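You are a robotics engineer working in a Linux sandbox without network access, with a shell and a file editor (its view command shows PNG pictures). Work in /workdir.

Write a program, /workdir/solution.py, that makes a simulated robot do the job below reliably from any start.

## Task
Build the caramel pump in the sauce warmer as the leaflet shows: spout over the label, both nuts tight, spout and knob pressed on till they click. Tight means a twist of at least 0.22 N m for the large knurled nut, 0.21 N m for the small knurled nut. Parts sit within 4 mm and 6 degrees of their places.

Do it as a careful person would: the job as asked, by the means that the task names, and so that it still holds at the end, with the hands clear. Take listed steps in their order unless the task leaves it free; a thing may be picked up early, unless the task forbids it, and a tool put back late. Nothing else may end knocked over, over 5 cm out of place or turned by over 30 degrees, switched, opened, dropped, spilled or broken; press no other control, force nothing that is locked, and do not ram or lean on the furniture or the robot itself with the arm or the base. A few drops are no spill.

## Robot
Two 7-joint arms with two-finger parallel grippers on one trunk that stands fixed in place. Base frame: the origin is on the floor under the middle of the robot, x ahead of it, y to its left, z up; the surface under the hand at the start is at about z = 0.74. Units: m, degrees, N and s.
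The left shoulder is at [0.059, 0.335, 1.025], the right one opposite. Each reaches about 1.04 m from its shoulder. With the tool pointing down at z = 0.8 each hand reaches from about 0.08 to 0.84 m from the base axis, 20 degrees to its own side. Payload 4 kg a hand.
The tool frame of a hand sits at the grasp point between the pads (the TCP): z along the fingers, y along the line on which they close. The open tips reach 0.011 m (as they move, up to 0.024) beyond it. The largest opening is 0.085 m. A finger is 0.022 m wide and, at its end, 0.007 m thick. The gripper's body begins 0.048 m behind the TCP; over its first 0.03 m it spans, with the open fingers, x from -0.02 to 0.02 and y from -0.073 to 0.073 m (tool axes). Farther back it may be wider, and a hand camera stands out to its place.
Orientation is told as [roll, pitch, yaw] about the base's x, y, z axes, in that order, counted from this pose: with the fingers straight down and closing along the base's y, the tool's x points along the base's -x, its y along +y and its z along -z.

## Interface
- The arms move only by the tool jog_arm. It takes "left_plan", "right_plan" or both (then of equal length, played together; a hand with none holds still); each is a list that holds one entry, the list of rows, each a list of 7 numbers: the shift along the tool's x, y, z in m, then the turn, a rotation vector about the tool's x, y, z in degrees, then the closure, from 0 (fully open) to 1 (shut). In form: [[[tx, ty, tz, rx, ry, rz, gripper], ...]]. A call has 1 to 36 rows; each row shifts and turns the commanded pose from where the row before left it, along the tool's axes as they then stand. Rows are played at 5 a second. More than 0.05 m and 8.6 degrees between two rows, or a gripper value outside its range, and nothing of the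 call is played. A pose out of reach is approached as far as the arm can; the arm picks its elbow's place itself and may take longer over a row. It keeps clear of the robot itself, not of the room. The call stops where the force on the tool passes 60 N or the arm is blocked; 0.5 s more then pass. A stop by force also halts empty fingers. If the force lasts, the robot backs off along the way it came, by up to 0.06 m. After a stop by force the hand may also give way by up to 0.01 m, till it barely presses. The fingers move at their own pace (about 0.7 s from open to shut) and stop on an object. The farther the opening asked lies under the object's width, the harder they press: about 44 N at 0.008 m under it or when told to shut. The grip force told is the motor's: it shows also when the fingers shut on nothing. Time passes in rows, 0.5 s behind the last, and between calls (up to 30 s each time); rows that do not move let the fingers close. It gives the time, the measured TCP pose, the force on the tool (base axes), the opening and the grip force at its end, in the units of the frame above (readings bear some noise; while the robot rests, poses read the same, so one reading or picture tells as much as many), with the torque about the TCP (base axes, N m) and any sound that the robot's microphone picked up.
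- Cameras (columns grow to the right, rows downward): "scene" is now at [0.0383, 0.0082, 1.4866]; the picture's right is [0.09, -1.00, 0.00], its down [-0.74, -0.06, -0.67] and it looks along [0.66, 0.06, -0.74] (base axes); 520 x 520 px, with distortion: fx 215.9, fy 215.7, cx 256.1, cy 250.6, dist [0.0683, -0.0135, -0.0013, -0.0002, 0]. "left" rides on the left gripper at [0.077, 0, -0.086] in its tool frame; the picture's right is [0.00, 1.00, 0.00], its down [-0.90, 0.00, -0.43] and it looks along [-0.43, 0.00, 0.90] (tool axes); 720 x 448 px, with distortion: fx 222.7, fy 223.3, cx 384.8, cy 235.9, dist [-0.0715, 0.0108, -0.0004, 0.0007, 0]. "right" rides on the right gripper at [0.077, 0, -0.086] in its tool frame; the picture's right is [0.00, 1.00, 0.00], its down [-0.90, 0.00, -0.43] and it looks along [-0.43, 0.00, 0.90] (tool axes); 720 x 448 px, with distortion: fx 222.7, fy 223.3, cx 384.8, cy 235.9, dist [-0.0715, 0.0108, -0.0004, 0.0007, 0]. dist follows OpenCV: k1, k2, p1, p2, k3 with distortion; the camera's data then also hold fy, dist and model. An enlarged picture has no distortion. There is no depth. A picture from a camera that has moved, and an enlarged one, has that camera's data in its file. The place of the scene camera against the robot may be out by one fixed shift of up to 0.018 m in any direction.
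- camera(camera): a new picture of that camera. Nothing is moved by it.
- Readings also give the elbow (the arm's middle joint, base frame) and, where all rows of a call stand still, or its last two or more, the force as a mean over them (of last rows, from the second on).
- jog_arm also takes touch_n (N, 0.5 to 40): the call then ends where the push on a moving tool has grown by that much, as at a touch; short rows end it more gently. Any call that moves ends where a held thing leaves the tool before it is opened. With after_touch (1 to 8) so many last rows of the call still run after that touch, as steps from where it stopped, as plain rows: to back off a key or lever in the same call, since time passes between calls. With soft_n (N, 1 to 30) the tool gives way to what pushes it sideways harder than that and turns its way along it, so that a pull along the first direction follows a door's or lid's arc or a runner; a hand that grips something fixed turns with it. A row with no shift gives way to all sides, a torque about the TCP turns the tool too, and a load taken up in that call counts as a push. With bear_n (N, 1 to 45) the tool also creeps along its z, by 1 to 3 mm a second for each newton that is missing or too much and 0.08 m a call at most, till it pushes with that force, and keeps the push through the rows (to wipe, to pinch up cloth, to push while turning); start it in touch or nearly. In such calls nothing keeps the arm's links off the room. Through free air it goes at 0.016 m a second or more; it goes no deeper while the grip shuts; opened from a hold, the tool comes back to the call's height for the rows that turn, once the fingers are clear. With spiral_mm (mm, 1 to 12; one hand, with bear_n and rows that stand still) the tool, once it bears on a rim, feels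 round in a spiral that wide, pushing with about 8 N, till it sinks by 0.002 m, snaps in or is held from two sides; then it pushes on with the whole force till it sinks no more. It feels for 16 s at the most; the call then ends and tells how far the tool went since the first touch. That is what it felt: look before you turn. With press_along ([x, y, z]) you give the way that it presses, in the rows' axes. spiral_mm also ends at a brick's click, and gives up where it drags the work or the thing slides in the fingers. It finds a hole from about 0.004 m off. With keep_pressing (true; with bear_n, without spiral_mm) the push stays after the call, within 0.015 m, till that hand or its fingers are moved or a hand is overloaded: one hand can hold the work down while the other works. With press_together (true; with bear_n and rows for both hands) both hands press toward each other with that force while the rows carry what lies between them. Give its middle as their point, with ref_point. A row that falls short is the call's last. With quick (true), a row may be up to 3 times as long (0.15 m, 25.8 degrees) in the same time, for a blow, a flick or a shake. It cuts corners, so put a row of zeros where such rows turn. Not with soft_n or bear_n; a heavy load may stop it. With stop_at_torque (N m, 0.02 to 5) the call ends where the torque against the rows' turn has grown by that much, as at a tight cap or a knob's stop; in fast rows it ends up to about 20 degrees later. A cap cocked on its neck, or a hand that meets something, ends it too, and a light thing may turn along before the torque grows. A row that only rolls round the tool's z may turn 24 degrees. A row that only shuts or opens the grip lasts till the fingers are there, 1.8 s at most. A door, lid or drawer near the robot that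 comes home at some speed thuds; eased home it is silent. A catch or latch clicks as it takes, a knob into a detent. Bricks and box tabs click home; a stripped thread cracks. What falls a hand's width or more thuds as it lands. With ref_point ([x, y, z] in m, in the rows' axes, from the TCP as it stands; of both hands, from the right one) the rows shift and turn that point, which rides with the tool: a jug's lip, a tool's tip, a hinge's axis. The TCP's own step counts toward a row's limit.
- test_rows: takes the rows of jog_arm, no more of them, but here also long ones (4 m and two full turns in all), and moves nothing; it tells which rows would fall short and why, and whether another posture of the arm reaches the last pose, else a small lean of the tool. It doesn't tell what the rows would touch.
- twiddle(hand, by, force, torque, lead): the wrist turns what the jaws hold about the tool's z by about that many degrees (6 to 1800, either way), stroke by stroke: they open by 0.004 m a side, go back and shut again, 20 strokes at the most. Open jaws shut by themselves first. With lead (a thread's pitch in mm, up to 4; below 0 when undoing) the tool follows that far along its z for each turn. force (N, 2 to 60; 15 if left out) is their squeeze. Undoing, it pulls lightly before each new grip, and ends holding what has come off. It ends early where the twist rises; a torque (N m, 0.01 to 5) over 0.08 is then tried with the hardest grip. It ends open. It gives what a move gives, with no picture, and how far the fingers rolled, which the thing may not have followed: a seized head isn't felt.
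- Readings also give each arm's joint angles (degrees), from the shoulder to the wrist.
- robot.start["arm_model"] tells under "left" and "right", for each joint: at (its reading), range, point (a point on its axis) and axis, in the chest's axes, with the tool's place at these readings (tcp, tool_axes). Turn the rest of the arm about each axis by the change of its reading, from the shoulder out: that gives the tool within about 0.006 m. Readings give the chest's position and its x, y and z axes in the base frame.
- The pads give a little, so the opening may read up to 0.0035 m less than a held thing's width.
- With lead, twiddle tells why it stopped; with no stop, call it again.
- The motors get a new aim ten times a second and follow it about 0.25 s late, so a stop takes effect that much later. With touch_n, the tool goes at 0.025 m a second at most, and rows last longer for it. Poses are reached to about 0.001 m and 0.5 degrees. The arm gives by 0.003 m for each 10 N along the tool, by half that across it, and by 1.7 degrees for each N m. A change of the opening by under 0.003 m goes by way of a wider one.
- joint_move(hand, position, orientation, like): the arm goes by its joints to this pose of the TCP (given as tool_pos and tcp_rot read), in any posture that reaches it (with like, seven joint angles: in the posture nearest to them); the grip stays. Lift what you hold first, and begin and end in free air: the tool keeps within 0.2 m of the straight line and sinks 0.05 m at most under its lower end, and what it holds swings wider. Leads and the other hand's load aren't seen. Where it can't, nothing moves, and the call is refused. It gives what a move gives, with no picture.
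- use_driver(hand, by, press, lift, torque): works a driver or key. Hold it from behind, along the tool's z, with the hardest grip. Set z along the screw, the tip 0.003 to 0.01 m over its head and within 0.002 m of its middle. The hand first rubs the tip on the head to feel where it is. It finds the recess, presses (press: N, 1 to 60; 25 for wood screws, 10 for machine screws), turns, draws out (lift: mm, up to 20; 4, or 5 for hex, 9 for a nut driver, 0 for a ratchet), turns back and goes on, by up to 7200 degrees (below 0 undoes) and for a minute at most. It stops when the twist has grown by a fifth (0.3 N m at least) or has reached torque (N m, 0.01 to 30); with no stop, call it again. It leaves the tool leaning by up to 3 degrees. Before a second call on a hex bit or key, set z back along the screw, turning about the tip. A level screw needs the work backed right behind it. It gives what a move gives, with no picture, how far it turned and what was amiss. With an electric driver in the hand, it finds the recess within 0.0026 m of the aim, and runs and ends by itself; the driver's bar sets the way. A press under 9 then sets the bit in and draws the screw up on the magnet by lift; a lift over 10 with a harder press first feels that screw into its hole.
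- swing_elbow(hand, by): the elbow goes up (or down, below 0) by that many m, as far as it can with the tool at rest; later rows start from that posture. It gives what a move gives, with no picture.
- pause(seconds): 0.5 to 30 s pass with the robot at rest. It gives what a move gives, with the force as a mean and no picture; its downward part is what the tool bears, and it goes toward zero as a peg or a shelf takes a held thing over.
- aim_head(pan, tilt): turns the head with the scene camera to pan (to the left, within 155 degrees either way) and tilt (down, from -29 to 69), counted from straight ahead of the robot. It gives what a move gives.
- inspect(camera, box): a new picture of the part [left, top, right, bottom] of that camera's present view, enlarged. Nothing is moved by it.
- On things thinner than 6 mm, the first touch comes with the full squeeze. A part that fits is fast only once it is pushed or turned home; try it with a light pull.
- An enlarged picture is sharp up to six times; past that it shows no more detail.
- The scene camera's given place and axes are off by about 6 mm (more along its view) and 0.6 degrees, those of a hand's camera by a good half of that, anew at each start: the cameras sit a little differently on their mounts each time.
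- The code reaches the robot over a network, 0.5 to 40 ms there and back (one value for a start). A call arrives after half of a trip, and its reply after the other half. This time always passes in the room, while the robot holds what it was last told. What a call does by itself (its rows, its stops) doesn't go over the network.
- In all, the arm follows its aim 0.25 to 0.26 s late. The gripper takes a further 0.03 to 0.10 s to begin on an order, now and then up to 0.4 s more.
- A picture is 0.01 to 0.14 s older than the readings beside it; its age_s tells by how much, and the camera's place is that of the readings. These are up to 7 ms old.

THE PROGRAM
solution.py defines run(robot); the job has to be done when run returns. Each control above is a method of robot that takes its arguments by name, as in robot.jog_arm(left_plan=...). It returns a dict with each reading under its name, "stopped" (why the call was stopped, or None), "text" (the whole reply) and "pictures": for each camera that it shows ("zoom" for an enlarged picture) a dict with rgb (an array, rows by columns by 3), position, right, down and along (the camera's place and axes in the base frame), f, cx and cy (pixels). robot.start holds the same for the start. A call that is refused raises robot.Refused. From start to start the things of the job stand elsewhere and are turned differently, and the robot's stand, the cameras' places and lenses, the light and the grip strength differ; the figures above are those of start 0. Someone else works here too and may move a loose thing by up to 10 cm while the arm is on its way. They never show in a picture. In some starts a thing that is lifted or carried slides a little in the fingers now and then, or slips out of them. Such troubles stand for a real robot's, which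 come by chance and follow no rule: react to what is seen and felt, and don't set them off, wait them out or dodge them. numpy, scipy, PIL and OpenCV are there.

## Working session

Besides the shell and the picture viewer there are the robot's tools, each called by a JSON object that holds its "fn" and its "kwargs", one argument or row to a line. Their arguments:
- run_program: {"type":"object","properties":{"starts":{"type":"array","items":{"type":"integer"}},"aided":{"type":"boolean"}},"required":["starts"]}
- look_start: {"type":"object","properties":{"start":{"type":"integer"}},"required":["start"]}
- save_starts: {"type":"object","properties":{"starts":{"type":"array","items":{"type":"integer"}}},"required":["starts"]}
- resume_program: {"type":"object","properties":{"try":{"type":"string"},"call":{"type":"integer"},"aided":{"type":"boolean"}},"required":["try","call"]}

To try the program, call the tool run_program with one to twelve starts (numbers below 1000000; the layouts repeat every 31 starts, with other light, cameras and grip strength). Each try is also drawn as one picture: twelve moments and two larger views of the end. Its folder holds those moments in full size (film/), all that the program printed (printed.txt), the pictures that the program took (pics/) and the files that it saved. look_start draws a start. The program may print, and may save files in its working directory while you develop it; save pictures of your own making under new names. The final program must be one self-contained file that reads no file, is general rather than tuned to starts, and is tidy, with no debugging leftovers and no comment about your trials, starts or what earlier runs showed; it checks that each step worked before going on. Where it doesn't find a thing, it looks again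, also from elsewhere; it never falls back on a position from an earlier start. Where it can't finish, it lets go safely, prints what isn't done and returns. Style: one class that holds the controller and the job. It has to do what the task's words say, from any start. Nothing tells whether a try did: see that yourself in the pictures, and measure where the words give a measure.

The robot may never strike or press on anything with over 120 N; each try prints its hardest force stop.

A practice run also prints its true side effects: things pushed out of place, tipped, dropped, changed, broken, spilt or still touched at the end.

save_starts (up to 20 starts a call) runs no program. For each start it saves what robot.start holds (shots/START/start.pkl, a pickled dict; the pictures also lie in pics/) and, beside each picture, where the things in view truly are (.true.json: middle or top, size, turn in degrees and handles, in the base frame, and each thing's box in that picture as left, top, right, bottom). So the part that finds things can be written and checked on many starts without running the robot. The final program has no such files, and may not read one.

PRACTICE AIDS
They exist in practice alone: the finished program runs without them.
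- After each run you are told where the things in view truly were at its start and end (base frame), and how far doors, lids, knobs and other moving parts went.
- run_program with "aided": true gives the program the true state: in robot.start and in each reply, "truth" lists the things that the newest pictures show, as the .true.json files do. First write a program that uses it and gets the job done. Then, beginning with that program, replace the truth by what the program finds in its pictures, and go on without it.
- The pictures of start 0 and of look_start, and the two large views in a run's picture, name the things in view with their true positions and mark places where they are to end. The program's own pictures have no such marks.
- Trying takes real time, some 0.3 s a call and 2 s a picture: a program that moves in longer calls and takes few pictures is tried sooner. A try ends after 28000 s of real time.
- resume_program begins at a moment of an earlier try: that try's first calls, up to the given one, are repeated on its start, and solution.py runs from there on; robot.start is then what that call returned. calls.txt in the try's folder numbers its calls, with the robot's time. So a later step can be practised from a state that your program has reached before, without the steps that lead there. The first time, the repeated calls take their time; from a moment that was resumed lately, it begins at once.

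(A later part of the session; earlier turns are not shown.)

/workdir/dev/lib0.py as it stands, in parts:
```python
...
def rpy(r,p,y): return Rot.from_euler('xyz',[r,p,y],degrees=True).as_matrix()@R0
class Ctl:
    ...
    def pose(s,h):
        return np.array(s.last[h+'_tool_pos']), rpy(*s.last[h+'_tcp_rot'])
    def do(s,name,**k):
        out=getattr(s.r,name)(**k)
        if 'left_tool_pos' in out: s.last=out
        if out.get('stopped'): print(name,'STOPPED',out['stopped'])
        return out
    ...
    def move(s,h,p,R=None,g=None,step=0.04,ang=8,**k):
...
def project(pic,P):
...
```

View /workdir/v/a.png

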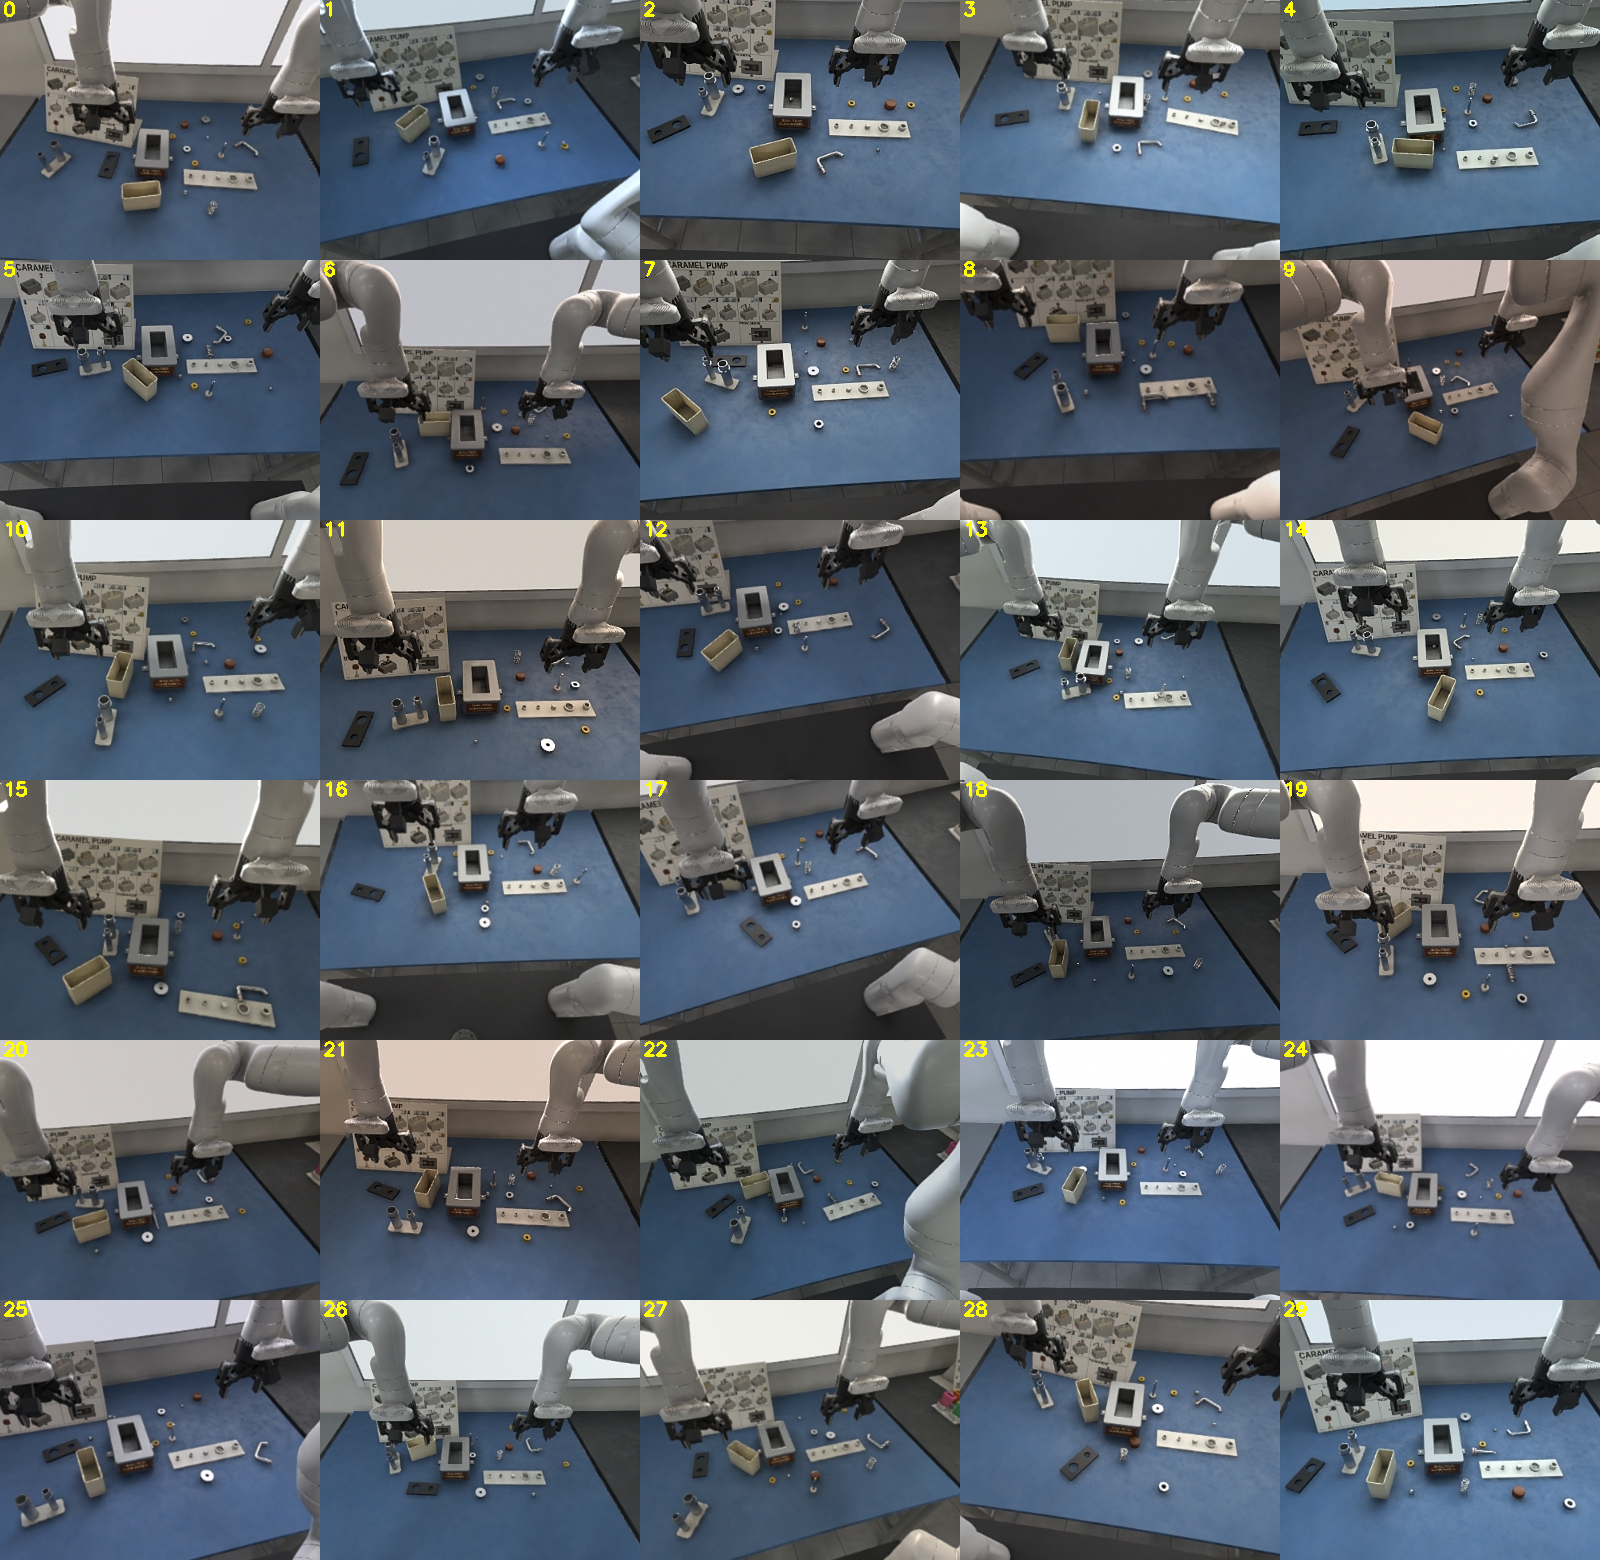

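{"fn": "run_program", "kwargs": {
  "starts": [0],
  "aided": true
}}

```text
start 0: the program ran to its end; ended at 146 s after 167 calls; force stops 0; side effects: none; picture: runs/005_start0/film.png
truly, at the start (base frame, m): sauce well middle [0.406, 0.068, 0.787], turned -169.0 degrees; pump body middle [0.546, 0.436, 0.796], turned -117.0 degrees; large valve ball middle [0.453, -0.092, 0.749], turned 60.0 degrees; small valve ball middle [0.747, -0.206, 0.746], turned -148.0 degrees; pump spring middle [0.391, -0.178, 0.767], turned -170.0 degrees; pump plunger middle [0.642, -0.25, 0.784], turned 129.0 degrees; pump cover middle [0.564, 0.218, 0.745], turned -97.0 degrees; portion collar middle [0.739, -0.046, 0.746], turned -73.0 degrees; portion collar middle [0.591, -0.137, 0.746], turned -7.0 degrees; large knurled nut middle [0.859, -0.206, 0.749], turned -64.0 degrees; small knurled nut middle [0.661, -0.106, 0.749], turned -123.0 degrees; pump spout middle [0.683, -0.363, 0.749], turned 128.0 degrees; brown pump knob middle [0.818, -0.102, 0.752], turned 34.0 degrees; drying board middle [0.525, -0.225, 0.753], turned -90.0 degrees
truly, at the end (base frame, m): sauce well middle [0.406, 0.068, 0.787], turned -169.0 degrees; pump body middle [0.546, 0.436, 0.796], turned -117.0 degrees; large valve ball middle [0.453, -0.092, 0.749], turned 60.0 degrees; small valve ball middle [0.747, -0.206, 0.746], turned -148.0 degrees; pump spring middle [0.391, -0.178, 0.767], turned -170.0 degrees; pump plunger middle [0.642, -0.25, 0.784], turned 129.0 degrees; pump cover middle [0.564, 0.218, 0.745], turned -97.0 degrees; portion collar middle [0.739, -0.046, 0.746], turned -73.0 degrees; portion collar middle [0.591, -0.137, 0.746], turned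 -7.0 degrees; large knurled nut middle [0.859, -0.206, 0.749], turned -64.0 degrees; small knurled nut middle [0.661, -0.106, 0.749], turned -123.0 degrees; pump spout middle [0.683, -0.363, 0.749], turned 128.0 degrees; brown pump knob middle [0.818, -0.102, 0.752], turned 34.0 degrees; drying board middle [0.525, -0.225, 0.753], turned -90.0 degrees; leaflet middle [0.791, 0.328, 0.873], turned -100.0 degrees
warmer0 -20 is not a number from 0 to 448
drying_board0 -43 is not a number from 0 to 448
```

```bash
cd /workdir && cat > dev/mont.py <<'E'
import sys,cv2,numpy as np,os
# mont.py out cols scale rot files...
out,cols,sc,rot=sys.argv[1],int(sys.argv[2]),float(sys.argv[3]),int(sys.argv[4])
ims=[]
for f in sys.argv[5:]:
    im=cv2.imread(f)
    if im is None: continue
    if rot: im=im[::-1,::-1]
    im=cv2.resize(im,None,fx=sc,fy=sc,interpolation=cv2.INTER_AREA if sc<1 else cv2.INTER_CUBIC)
    cv2.putText(im,os.path.basename(f)[:-4],(3,14),0,0.5,(0,255,255),1);ims.append(im)
H=max(i.shape[0] for i in ims);W=max(i.shape[1] for i in ims)
ims=[cv2.copyMakeBorder(i,0,H-i.shape[0],0,W-i.shape[1],0) for i in ims]
while len(ims)%cols: ims.append(np.zeros_like(ims[0]))
cv2.imwrite(out,np.vstack([np.hstack(ims[i:i+cols]) for i in range(0,len(ims),cols)]))
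E
cd runs/005_start0; python3 ../../dev/mont.py ../../v/a.png 2 1 1 leaf0a.png leaf1a.png leaf2a.png leaf0b.png leaf1b.png leaf2b.png;  python3 ../../dev/mont.py ../../v/b.png 2 1 1 pump_body?.png pump_cover?.png sauce_well?.png warmer1.png drying_board1.png
```

```text
(no output)
```

View /workdir/v/a.png

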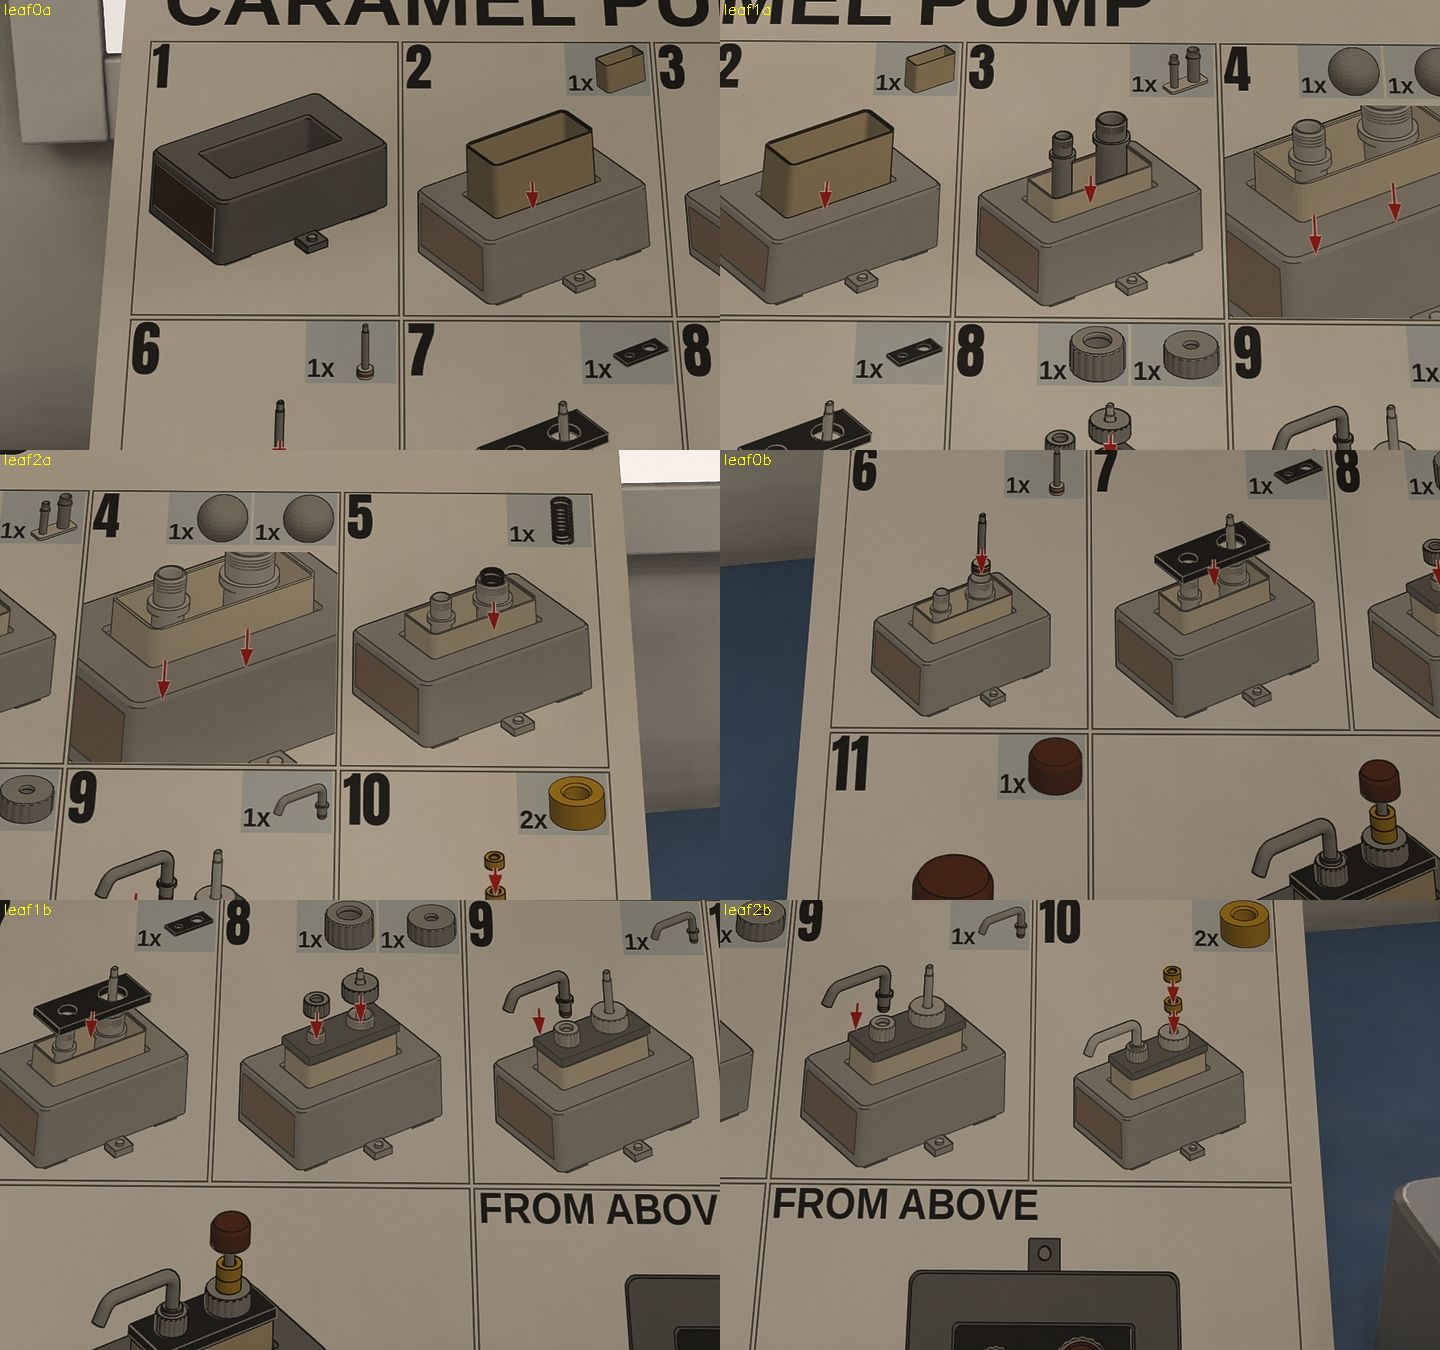

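View /workdir/v/b.png

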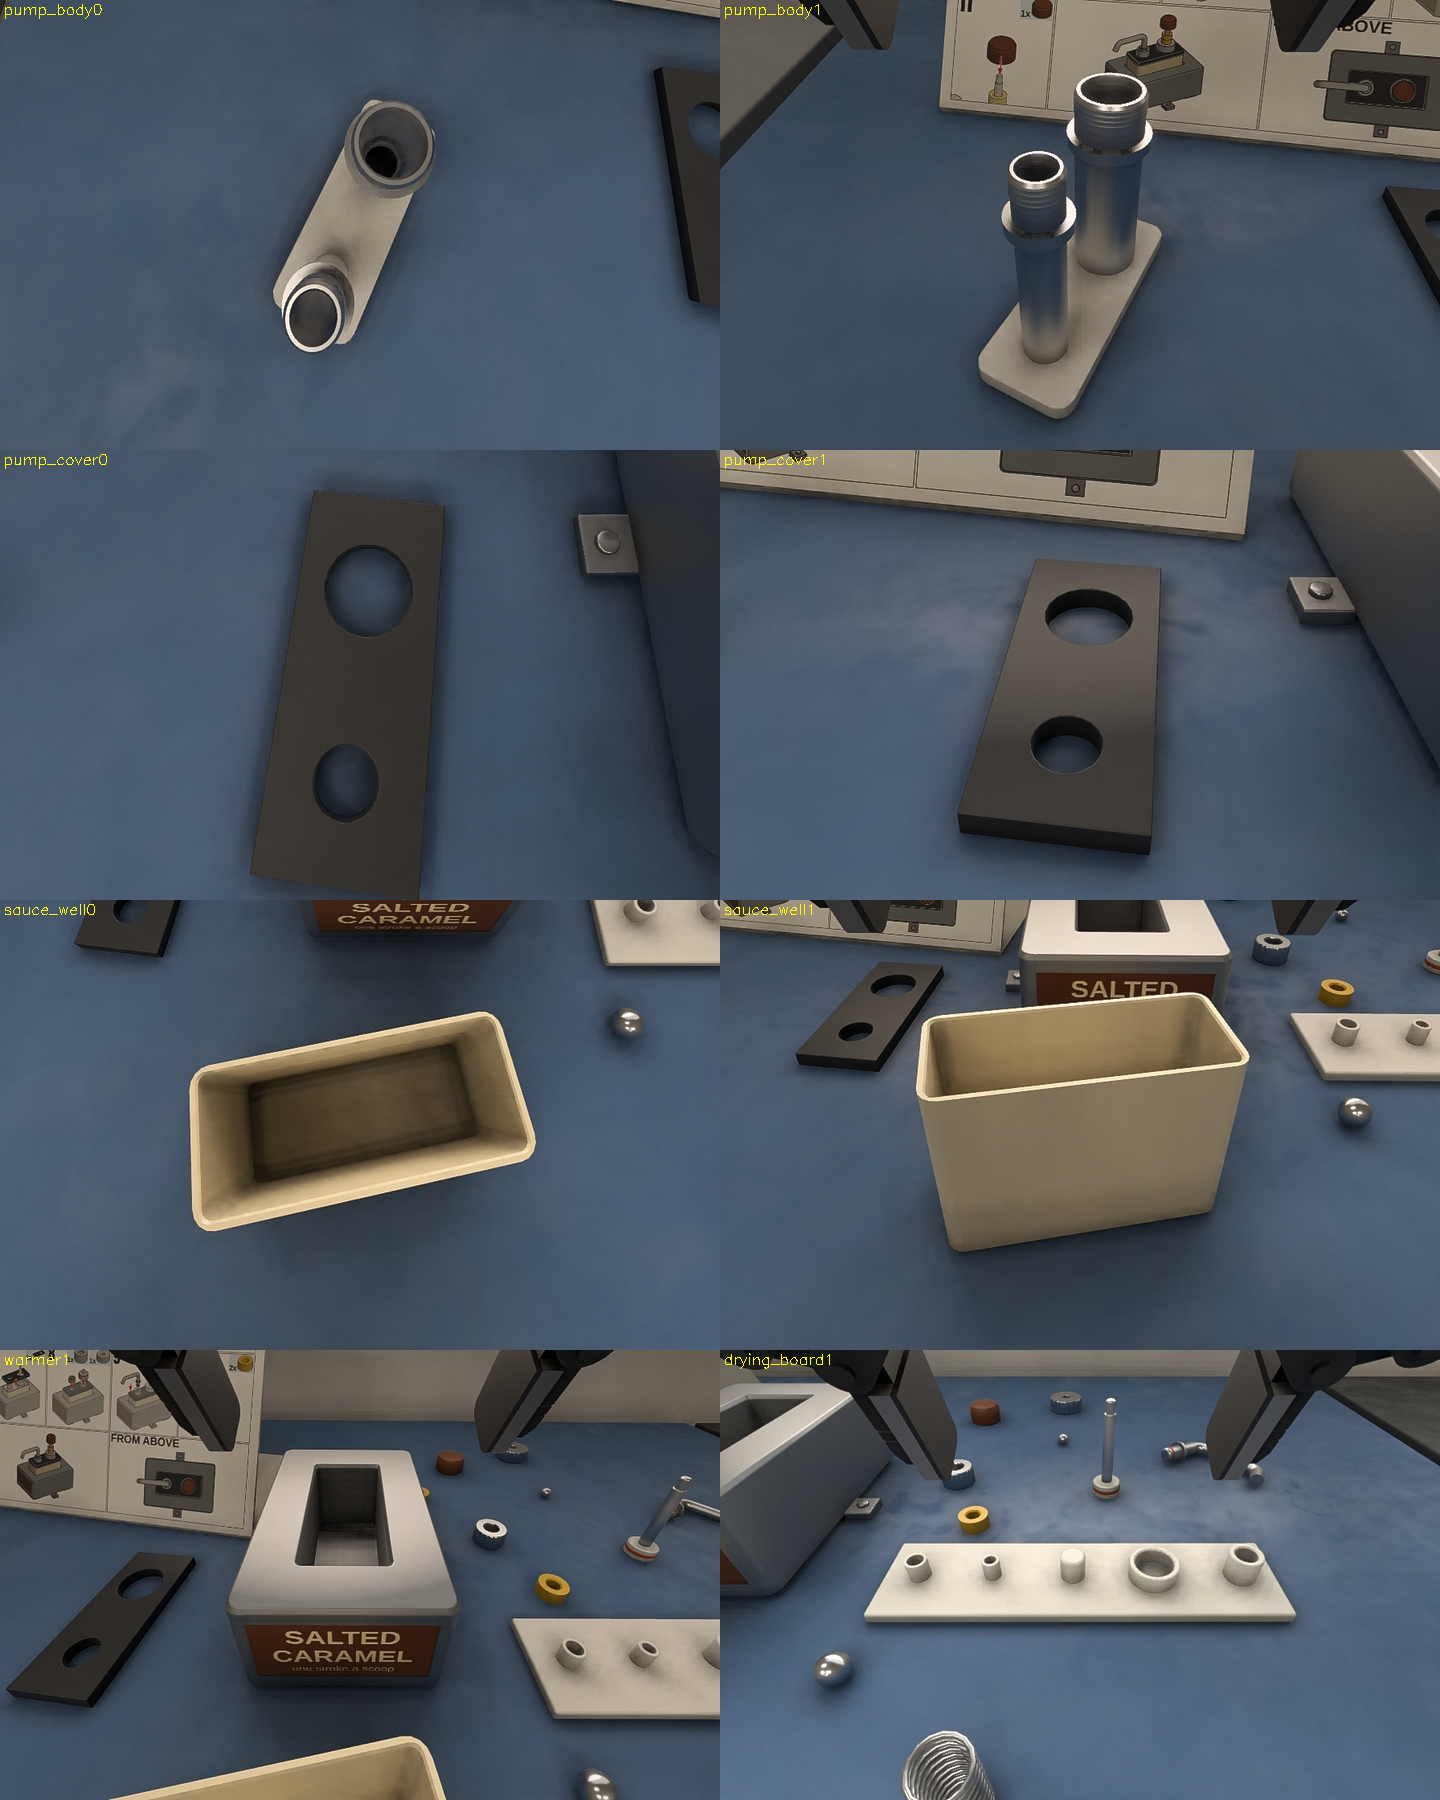

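```bash
cd /workdir/runs/005_start0; python3 - <<'E'
import cv2,numpy as np
names=['large_valve_ball','small_valve_ball','pump_spring','pump_plunger','portion_collar','large_knurled_nut','small_knurled_nut','pump_spout','brown_pump_knob']
ims=[]
for n in names:
    for k in '01':
        im=cv2.imread(n+k+'.png')[::-1,::-1]
        if n in('pump_spout',): c=im[:,110:610];c=cv2.resize(c,(300,270))
        elif n in ('pump_plunger','pump_spring'): c=cv2.resize(im[:,110:610],(300,270))
        else: c=im[90:360,210:510]
        ims.append(c)
cv2.imwrite('../../v/a.png',np.vstack([np.hstack(ims[i:i+6]) for i in range(0,18,6)]))
E
```

```text
(no output)
```

View /workdir/v/a.png

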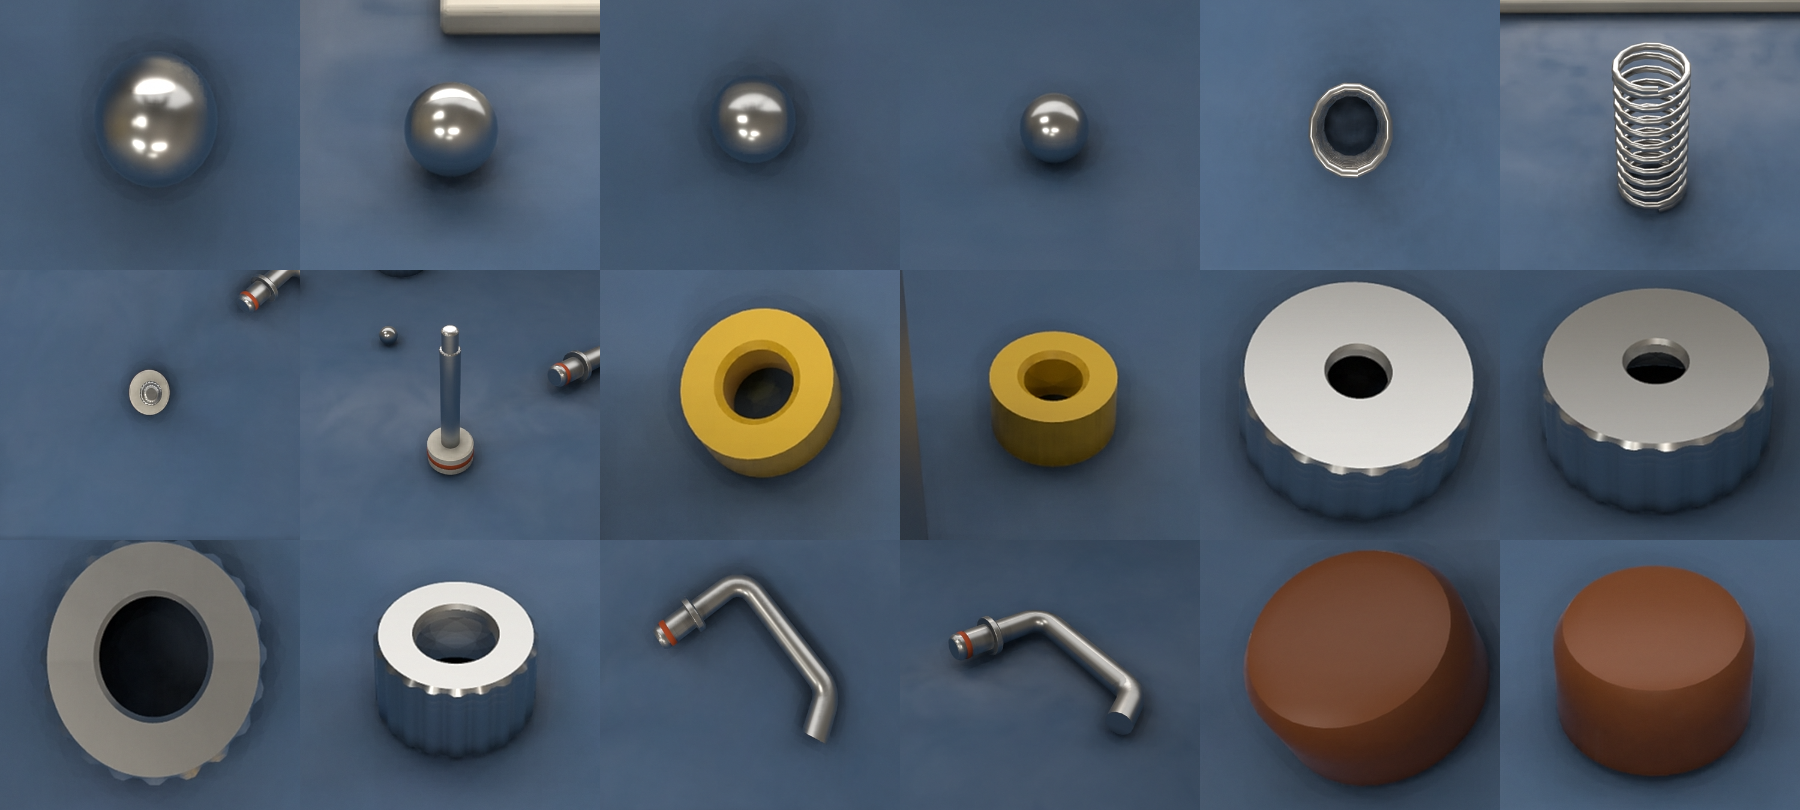

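```bash
cd /workdir && cat > dev/lib1.py <<'E'
def shot(c,h,P,size,name):
    """zoomed picture around P, size = width in m"""
    p,R=c.pose(h)
    base=c.r.start['pictures'][h] if h in c.r.start.get('pictures',{}) else c.base[h]
    a=np.radians(25.5)
    pic=dict(base,position=p+R@[0.077,0,-0.086],right=R@[0,1,0],down=R@[-np.cos(a),0,-np.sin(a)],along=R@[-np.sin(a),0,np.cos(a)])
    uv=project(pic,P)[0]
    d=(np.array(P)-pic['position'])@pic['along']
    w=min(358,max(60,size*pic['f']/d*0.5));hh=w*0.625
    u=np.clip(uv[0],w+1,719-w);v=np.clip(uv[1],hh,448-hh)
    o=c.do('inspect',camera=h,box=[int(u-w),int(max(0,v-hh)),int(u+w),int(min(448,v+hh))])
    z=o['pictures']['zoom'];z['hand']=h;z['tool']=(p,R);z['joints']=c.last[h+'_joint angles'];z['truth']=o.get('truth')
    pickle.dump(z,open(name+'.pkl','wb'))
    return z
def look(c,h,P,R,dist,lead=0.0):
    a=np.radians(25.5-lead)
    d=R@np.array([-np.sin(a),0,np.cos(a)])
    cam=np.array(P)-d*dist
    p=cam-R@np.array([0.077,0,-0.086])
    c.move(h,p,R); e1=c.pose(h)[0]-p; c.do('pause',seconds=1.0)
    q,Q=c.pose(h)
    print(h,'err mm',np.round(e1*1e3,1),np.round((q-p)*1e3,1),'deg',np.round(np.degrees(Rot.from_matrix(Q@R.T).as_rotvec()),1),c.last[h+'_joint angles'])
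E
cat dev/lib0.py dev/lib1.py > solution.py; cat >> solution.py <<'E'
def run(robot):
    t0=time.time()
    c=Ctl(robot)
    print(repr(robot.test_rows(left_plan=[[[0,0,0,0,0,90,0],[-0.6,0,0,0,0,0,0]]])))
    W=np.array([0.64,0.04,0.80])
    for h,sg in (('left',1),('right',-1)):
        c.move('right' if h=='left' else 'left',[0.45,-0.45*sg,1.05],rpy(0,0,0))
        for i,(yaw,pit,dist,lead) in enumerate([(0,0,0.33,10),(0,-15,0.35,0),(45,0,0.3,15),(90,0,0.33,10),(90,15,0.3,0),(135,0,0.33,15),(180,20,0.33,10),(180,25,0.27,5),(225,20,0.33,15),(135,20,0.4,10),(45,20,0.3,0)]):
            look(c,h,W,rpy(0,pit,yaw*sg),dist,lead)
            shot(c,h,W,0.42,f'cal_{h}_{i}')
        c.move(h,[0.45,0.3*sg,1.05],rpy(0,0,0))
    print('real',time.time()-t0)
    c.move('right',[0.45,-0.1,1.0],rpy(0,0,0))
    P=np.array([0.45,-0.1,1.08])
    look(c,'left',P,rpy(0,-55,-90)@Rot.from_euler('z',0,degrees=True).as_matrix(),0.4,10)
    for k,(yaw,g) in enumerate([(0,0),(-90,0),(-90,0.6),(-90,1),(-180,1)]):
        c.move('right',[0.45,-0.1,1.0],rpy(0,0,yaw),g=g);c.do('pause',seconds=1.0)
        z=shot(c,'left',P,0.45,f'grip{k}')
        print(c.pose('right'),c.last['right_opening'])
        pickle.dump(c.pose('right'),open(f'grip{k}_pose.pkl','wb'))
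    for i in range(6):
        o=c.do('jog_arm',right_plan=[[[0,0,0,0,0,0,1]]]);print(o['right_tool_pos'],o['right_tcp_rot'])
    for i in range(6):
        o=c.do('jog_arm',right_plan=[[[0.0005,0,0,0,0,0,1]]]);print(o['right_tool_pos'],o['right_tcp_rot'])
    print('real',time.time()-t0)
E
```

```text
(no output)
```

{"fn": "run_program", "kwargs": {
  "starts": [0],
  "aided": true
}}

```text
start 0: the program ran to its end; ended at 119 s after 101 calls; force stops 0; side effects: none; picture: runs/006_start0/film.png
truly, at the start (base frame, m): sauce well middle [0.406, 0.068, 0.787], turned -169.0 degrees; pump body middle [0.546, 0.436, 0.796], turned -117.0 degrees; large valve ball middle [0.453, -0.092, 0.749], turned 60.0 degrees; small valve ball middle [0.747, -0.206, 0.746], turned -148.0 degrees; pump spring middle [0.391, -0.178, 0.767], turned -170.0 degrees; pump plunger middle [0.642, -0.25, 0.784], turned 129.0 degrees; pump cover middle [0.564, 0.218, 0.745], turned -97.0 degrees; portion collar middle [0.739, -0.046, 0.746], turned -73.0 degrees; portion collar middle [0.591, -0.137, 0.746], turned -7.0 degrees; large knurled nut middle [0.859, -0.206, 0.749], turned -64.0 degrees; small knurled nut middle [0.661, -0.106, 0.749], turned -123.0 degrees; pump spout middle [0.683, -0.363, 0.749], turned 128.0 degrees; brown pump knob middle [0.818, -0.102, 0.752], turned 34.0 degrees; drying board middle [0.525, -0.225, 0.753], turned -90.0 degrees
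truly, at the end (base frame, m): sauce well middle [0.406, 0.068, 0.787], turned -169.0 degrees; pump body middle [0.546, 0.436, 0.796], turned -117.0 degrees; large valve ball middle [0.453, -0.092, 0.749], turned 60.0 degrees; pump spring middle [0.391, -0.178, 0.767], turned -170.0 degrees; pump plunger middle [0.642, -0.25, 0.784], turned 129.0 degrees; pump cover middle [0.564, 0.218, 0.745], turned -97.0 degrees; portion collar middle [0.739, -0.046, 0.746], turned -73.0 degrees; portion collar middle [0.591, -0.137, 0.746], turned -7.0 degrees; small knurled nut middle [0.661, -0.106, 0.749], turned -123.0 degrees; pump spout middle [0.683, -0.363, 0.749], turned 128.0 degrees; brown pump knob middle [0.818, -0.102, 0.752], turned 34.0 degrees; drying board middle [0.525, -0.225, 0.753], turned -90.0 degrees
  0. ] deg [-0.1 -0.3 -0.2] [14.3, 59.5, -55.1, 34.6, 34.7, 87.6, 47.0]
right err mm [ 2.   0.5 -7.1] [ 1.9  0.5 -7. ] deg [ 2.1 -0.9  6.2] [30.9, 64.4, -41.0, 2.4, 38.8, 111.9, 17.9]
right err mm [-0.5  0.5  1.6] [-0.7  0.8  1.5] deg [-0.1 -0.   0.2] [28.1, 37.7, -28.7, 64.9, 34.5, 70.2, -58.2]
right err mm [ 1.5 -0.1 -0.5] [ 1.2  0.  -1. ] deg [ 0.2  0.3 -0.2] [29.7, 39.4, -24.1, 75.2, 40.4, 56.3, -66.4]
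right err mm [-0.1 -0.2 -1.4] [-0.2 -0.2 -1.5] deg [-0.1 -0.3  0.4] [48.1, 61.4, -13.8, 14.6, 33.4, 105.5, -90.9]
right err mm [-3.1 -0.2  1.2] [-3.   0.1  0.9] deg [-0.3 -0.3 -0.2] [5.9, 34.0, -45.0, 63.6, 23.8, 70.8, -0.5]
right err mm [-13.4  -7.4  18. ] [-13.3  -7.5  17.6] deg [  0.4   0.2 -15.2] [21.3, 68.0, -54.7, 3.7, 31.8, 110.4, 87.8]
real 100.02911424636841
left err mm [ 0.6  9.9 -7.9] [ 0.5  9.7 -8. ] deg [1.9 2.  3.5] [-16.6, 80.6, -171.2, 85.0, 73.2, 117.3, 175.3]
(array([ 0.4492, -0.101 ,  0.9994]), array([[-0.99998477,  0.005239  , -0.00173616],
       [ 0.00523596,  0.99998475,  0.00175444],
       [ 0.00174533,  0.00174533, -0.99999695]])) 0.0852
(array([ 0.4506, -0.0995,  1.0004]), array([[-1.04716406e-02,  9.99945169e-01,  5.48298829e-05],
       [ 9.99931462e-01,  1.04717841e-02, -5.23567674e-03],
       [-5.23596383e-03, -4.33680869e-19, -9.99986292e-01]])) 0.0852
(array([ 0.4504, -0.1001,  0.9995]), array([[ 3.49064610e-03,  9.99993908e-01,  6.09233293e-06],
       [ 9.99992385e-01, -3.49065142e-03,  1.74531773e-03],
       [ 1.74532837e-03,  0.00000000e+00, -9.99998477e-01]])) 0.0344
(array([ 0.4496, -0.1002,  1.0004]), array([[ 3.49064610e-03,  9.99993908e-01,  6.09233293e-06],
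       [ 9.99992385e-01, -3.49065142e-03,  1.74531773e-03],
       [ 1.74532837e-03,  0.00000000e+00, -9.99998477e-01]])) 0.0001
(array([ 0.449 , -0.1013,  0.999 ]), array([[ 0.99999238,  0.0034876 ,  0.00175141],
       [ 0.00349065, -0.9999924 , -0.00173923],
       [ 0.00174533,  0.00174533, -0.99999695]])) 0.0001
[0.449, -0.1013, 0.999] [0.1, 0.1, -179.8]
[0.449, -0.1013, 0.999] [0.1, 0.1, -179.8]
[0.449, -0.1013, 0.999] [0.1, 0.1, -179.8]
[0.449, -0.1013, 0.999] [0.1, 0.1, -179.8]
[0.449, -0.1013, 0.999] [0.1, 0.1, -179.8]
[0.449, -0.1013, 0.999] [0.1, 0.1, -179.8]
[0.4488, -0.1004, 0.9992] [0.1, 0.2, -179.8]
[0.4488, -0.1015, 0.9989] [0.1, 0.1, -179.8]
[0.4497, -0.1011, 0.9992] [0.1, 0.1, -179.8]
[0.4509, -0.1011, 1.0003] [0.1, 0.2, -179.8]
[0.452, -0.1011, 1.0001] [0.1, 0.1, -179.8]
[0.4529, -0.1009, 1.0002] [0.1, 0.2, -179.8]
real 136.0951383113861
```

```bash
cd /workdir/runs/006_start0; head -20 printed.txt | cut -c1-700; python3 ../../dev/mont.py ../../v/a.png 3 0.8 0 pics/0{05,14,23,26}_zoom.png $(ls pics/*zoom.png | tail -5); ls pics | head -20
```

```text
{'stopped': None, 'text': 'left hand would fall short: row 1, 2 (row 1: joint 6, 7 at its end (1 is at the shoulder); short by 0.002 m and 11.0 degrees; no clear posture reaches the last pose from here)', 'left hand would fall short': 'row 1, 2 (row 1: joint 6, 7 at its end (1 is at the shoulder); short by 0.002 m and 11.0 degrees; no clear posture reaches the last pose from here)', 'truth': [{'name': 'sauce well', 'centre': [0.406, 0.068, 0.787], 'size': [0.056, 0.13, 0.094], 'yaw': -169.0, 'tilt': 0, 'foot_top_z': [0.74, 0.834]}, {'name': 'pump body', 'centre': [0.546, 0.436, 0.796], 'size': [0.048, 0.122, 0.113], 'yaw': -117.0, 'tilt': 0, 'foot_top_z': [0.74, 0.853]}, {'name': 'large valv
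left err mm [-0.8 -0.3 -0.1] [-1.2 -0.3 -0.4] deg [0. 0. 0.] [19.0, 54.5, -37.8, 28.2, 30.6, 102.0, 143.7]
left err mm [-0.9  1.6 -0.3] [-0.5  1.6 -0.6] deg [-0.1  0.1  0.3] [12.9, 29.6, -39.8, 84.6, 32.7, 64.7, 120.1]
left err mm [-0.1 -3.6  3.4] [ 0.5 -2.4  3.3] deg [ 0.1  0.1 -0.3] [20.2, 58.0, -27.9, 21.6, 24.1, 102.7, 104.9]
left err mm [ 1.4  0.1 -2.3] [ 1.4  0.2 -2.2] deg [ 0.1 -0.1 -0.2] [24.2, 57.8, -22.5, 17.5, 19.8, 105.9, 59.1]
left err mm [ 0.8 -0.2  3.7] [1.7 0.5 1.7] deg [ 0.1 -0.2  0.4] [9.2, 49.5, -30.8, 46.9, 10.2, 80.3, 59.8]
left err mm [-2.7  0.3 -3. ] [-2.6  0.5 -3. ] deg [-0.4 -0.1 -0. ] [21.8, 49.8, -15.7, 32.6, 11.8, 98.2, 14.7]
left err mm [-0.4 -0.9  2.9] [-0.2 -1.   2.8] deg [ 0.1  0.3 -0.3] [31.9, 28.0, -5.8, 77.0, 16.6, 60.0, -42.8]
left err mm [-1.1  2.1 -0.7] [-1.5  2.2 -1.2] deg [0.1 0.1 0.3] [35.0, 30.3, -1.7, 88.2, 22.9, 43.4, -50.9]
left err mm [ 1.2 -1.9  1.5] [ 1.5 -1.7  1.4] deg [-0.1 -0.1 -0.3] [48.1, 45.7, 9.1, 45.9, 13.5, 87.4, -87.0]
left err mm [-0.6 -0.6 -0.8] [-0.1 -0.1 -0.4] deg [ 0.1 -0.4  0. ] [8.0, 24.7, -19.2, 71.6, 1.3, 65.9, 20.5]
left err mm [-2.5  2.4  3.1] [-2.4  2.5  3.5] deg [-0.   0.1  3.8] [16.1, 68.7, -31.9, 2.9, 10.9, 115.7, 105.6]
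right err mm [ -7.4 -14.3  -3.6] [ -7.1 -14.6  -3.2] deg [ 0.  -0.1  0. ] [31.0, 64.3, -50.8, 4.4, 49.3, 112.7, 145.3]
right err mm [-1.1 -2.6 -2.8] [-1.2 -2.4 -2.5] deg [ 0.3  0.3 -0.2] [15.1, 43.9, -60.9, 73.1, 51.8, 79.1, 105.2]
right err mm [-14.3   1.4  -2.3] [-14.2   1.2  -2. ] deg [-0.6 -1.8  4.9] [31.1, 66.3, -47.6, 3.6, 48.0, 109.9, 106.6]
right err mm [  0.7 -24.9 -23. ] [  0.8 -25.  -23.2] deg [-1.2 -1.6 45.8] [32.0, 66.9, -47.0, 1.1, 48.2, 111.0, 103.4]
right err mm [-1.   0.6  0. ] [-1.2  1.   0. ] deg [-0.1 -0.3 -0.2] [14.3, 59.5, -55.1, 34.6, 34.7, 87.6, 47.0]
right err mm [ 2.   0.5 -7.1] [ 1.9  0.5 -7. ] deg [ 2.1 -0.9  6.2] [30.9, 64.4, -41.0, 2.4, 38.8, 111.9, 17.9]
right err mm [-0.5  0.5  1.6] [-0.7  0.8  1.5] deg [-0.1 -0.   0.2] [28.1, 37.7, -28.7, 64.9, 34.5, 70.2, -58.2]
right err mm [ 1.5 -0.1 -0.5] [ 1.2  0.  -1. ] deg [ 0.2  0.3 -0.2] [29.7, 39.4, -24.1, 75.2, 40.4, 56.3, -66.4]
000_left.json
000_left.png
000_right.json
000_right.png
000_scene.json
000_scene.png
005_zoom.json
005_zoom.png
009_zoom.json
009_zoom.png
012_zoom.json
012_zoom.png
016_zoom.json
016_zoom.png
019_zoom.json
019_zoom.png
023_zoom.json
023_zoom.png
027_zoom.json
027_zoom.png[ WARN:0@0.043] global loadsave.cpp:275 findDecoder imread_('pics/014_zoom.png'): can't open/read file: check file path/integrity
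[ WARN:0@0.063] global loadsave.cpp:275 findDecoder imread_('pics/026_zoom.png'): can't open/read file: check file path/integrity
```

View /workdir/v/a.png

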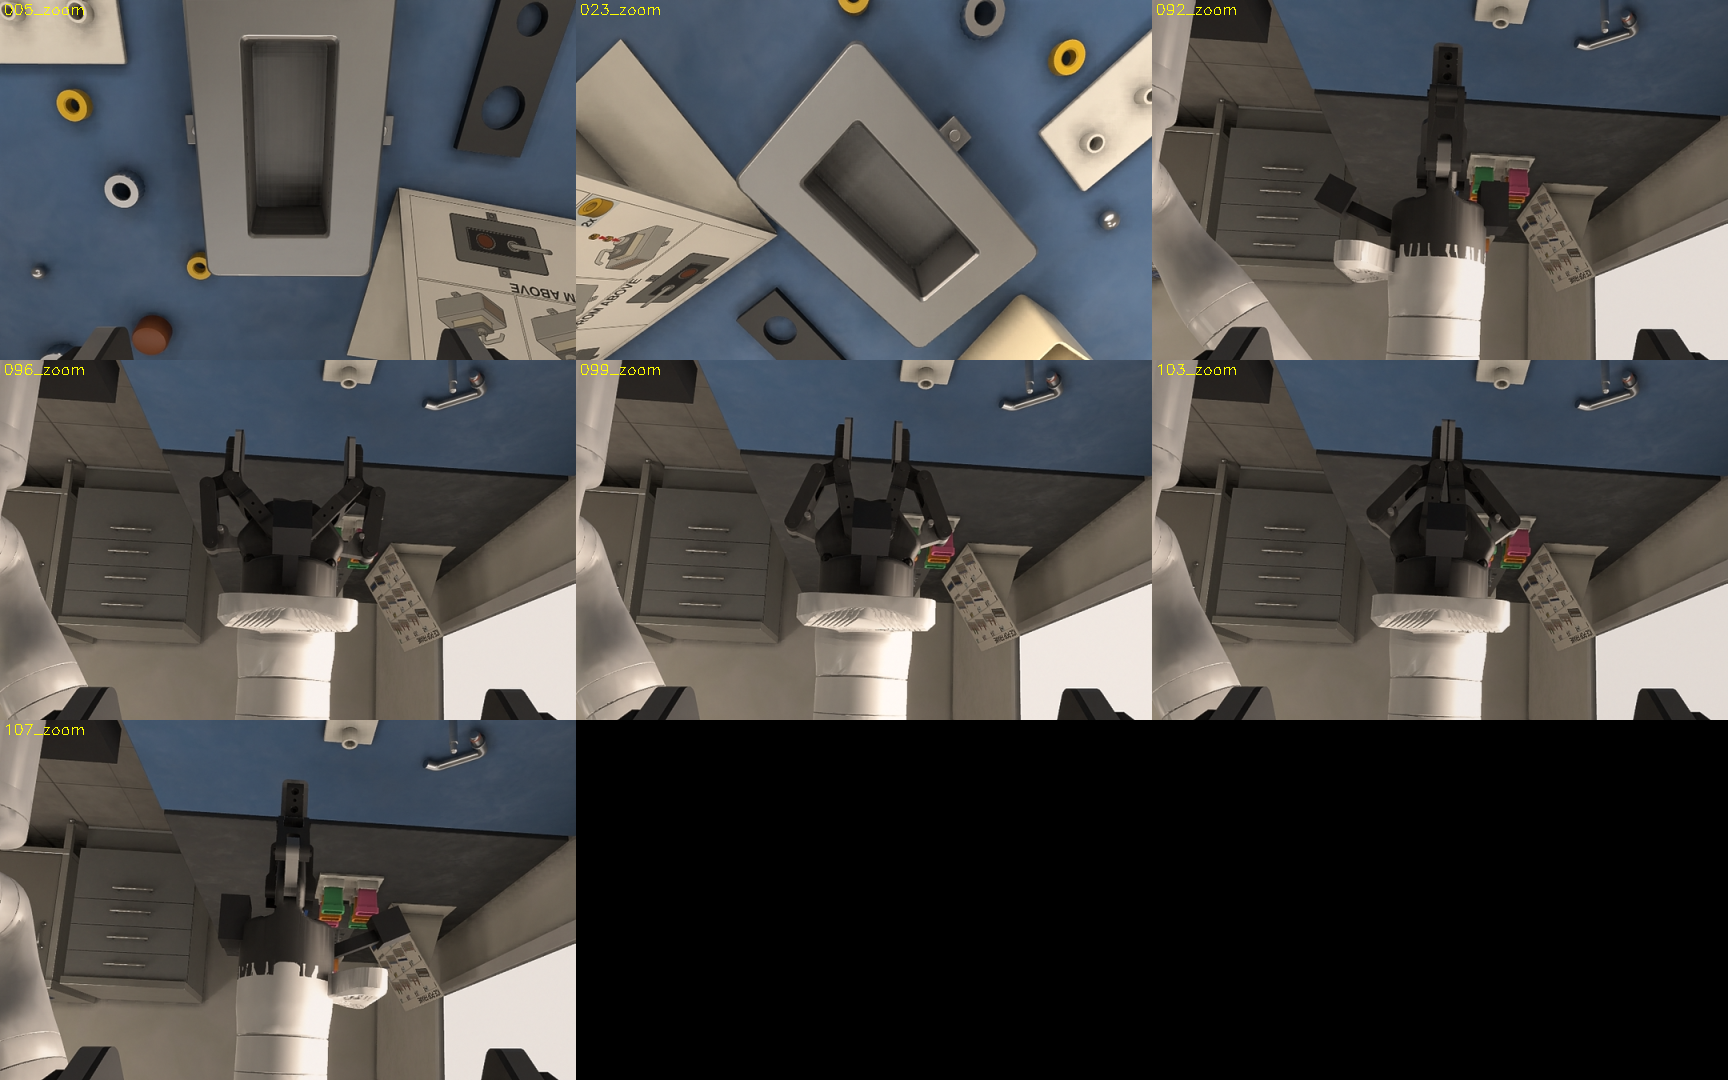

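```bash
cd /workdir && cat dev/lib0.py dev/lib1.py > solution.py; cat >> solution.py <<'E'
def run(robot):
    c=Ctl(robot)
    h='right'
    c.move('left',[0.45,0.45,1.05],rpy(0,0,0))
    c.move(h,[0.62,-0.2,0.95],rpy(0,0,-90))
    c.do('pause',seconds=1)
    p0,R=c.pose(h);cum=np.zeros(3)
    def st(d,n=1,tail=0,**k):
        nonlocal cum
        d=np.array(d)*1e-3
        o=c.do('jog_arm',right_plan=[[[*map(float,R.T@d/n),0,0,0,0]]*n+[[0,0,0,0,0,0,0]]*tail],**k);cum=cum+d
        print(np.round(d*1e3,1),n,tail,k,'err',np.round((c.pose(h)[0]-p0-cum)*1e3,1),o['right_tcp_rot'],o['right_joint angles'],o['time_s'],o['right_wrist_force'])
    for d in ([10,0,0],[-10,0,0],[10,0,0],[-10,0,0],[0,10,0],[0,-10,0],[0,10,0],[0,-10,0],[0,0,-10],[0,0,-10],[0,0,-10],[0,0,10],[0,0,10],[0,0,10]): st(d)
    for i in range(6): st([0.3,0,0])
    for i in range(6): st([0,0.3,0])
    for i in range(6): st([0,0,-0.01])
    for i in range(4): st([0,0,-10],10)
    for i in range(4): st([0,0,10],1,5)
    for i in range(4): st([0,0,-10],2,touch_n=5)
    o=c.do('pause',seconds=5);print(o['right_tool_pos'],o['right_wrist_force'],o['right_wrist_torque'])
    print(o['text'])
E
```

```text
(no output)
```

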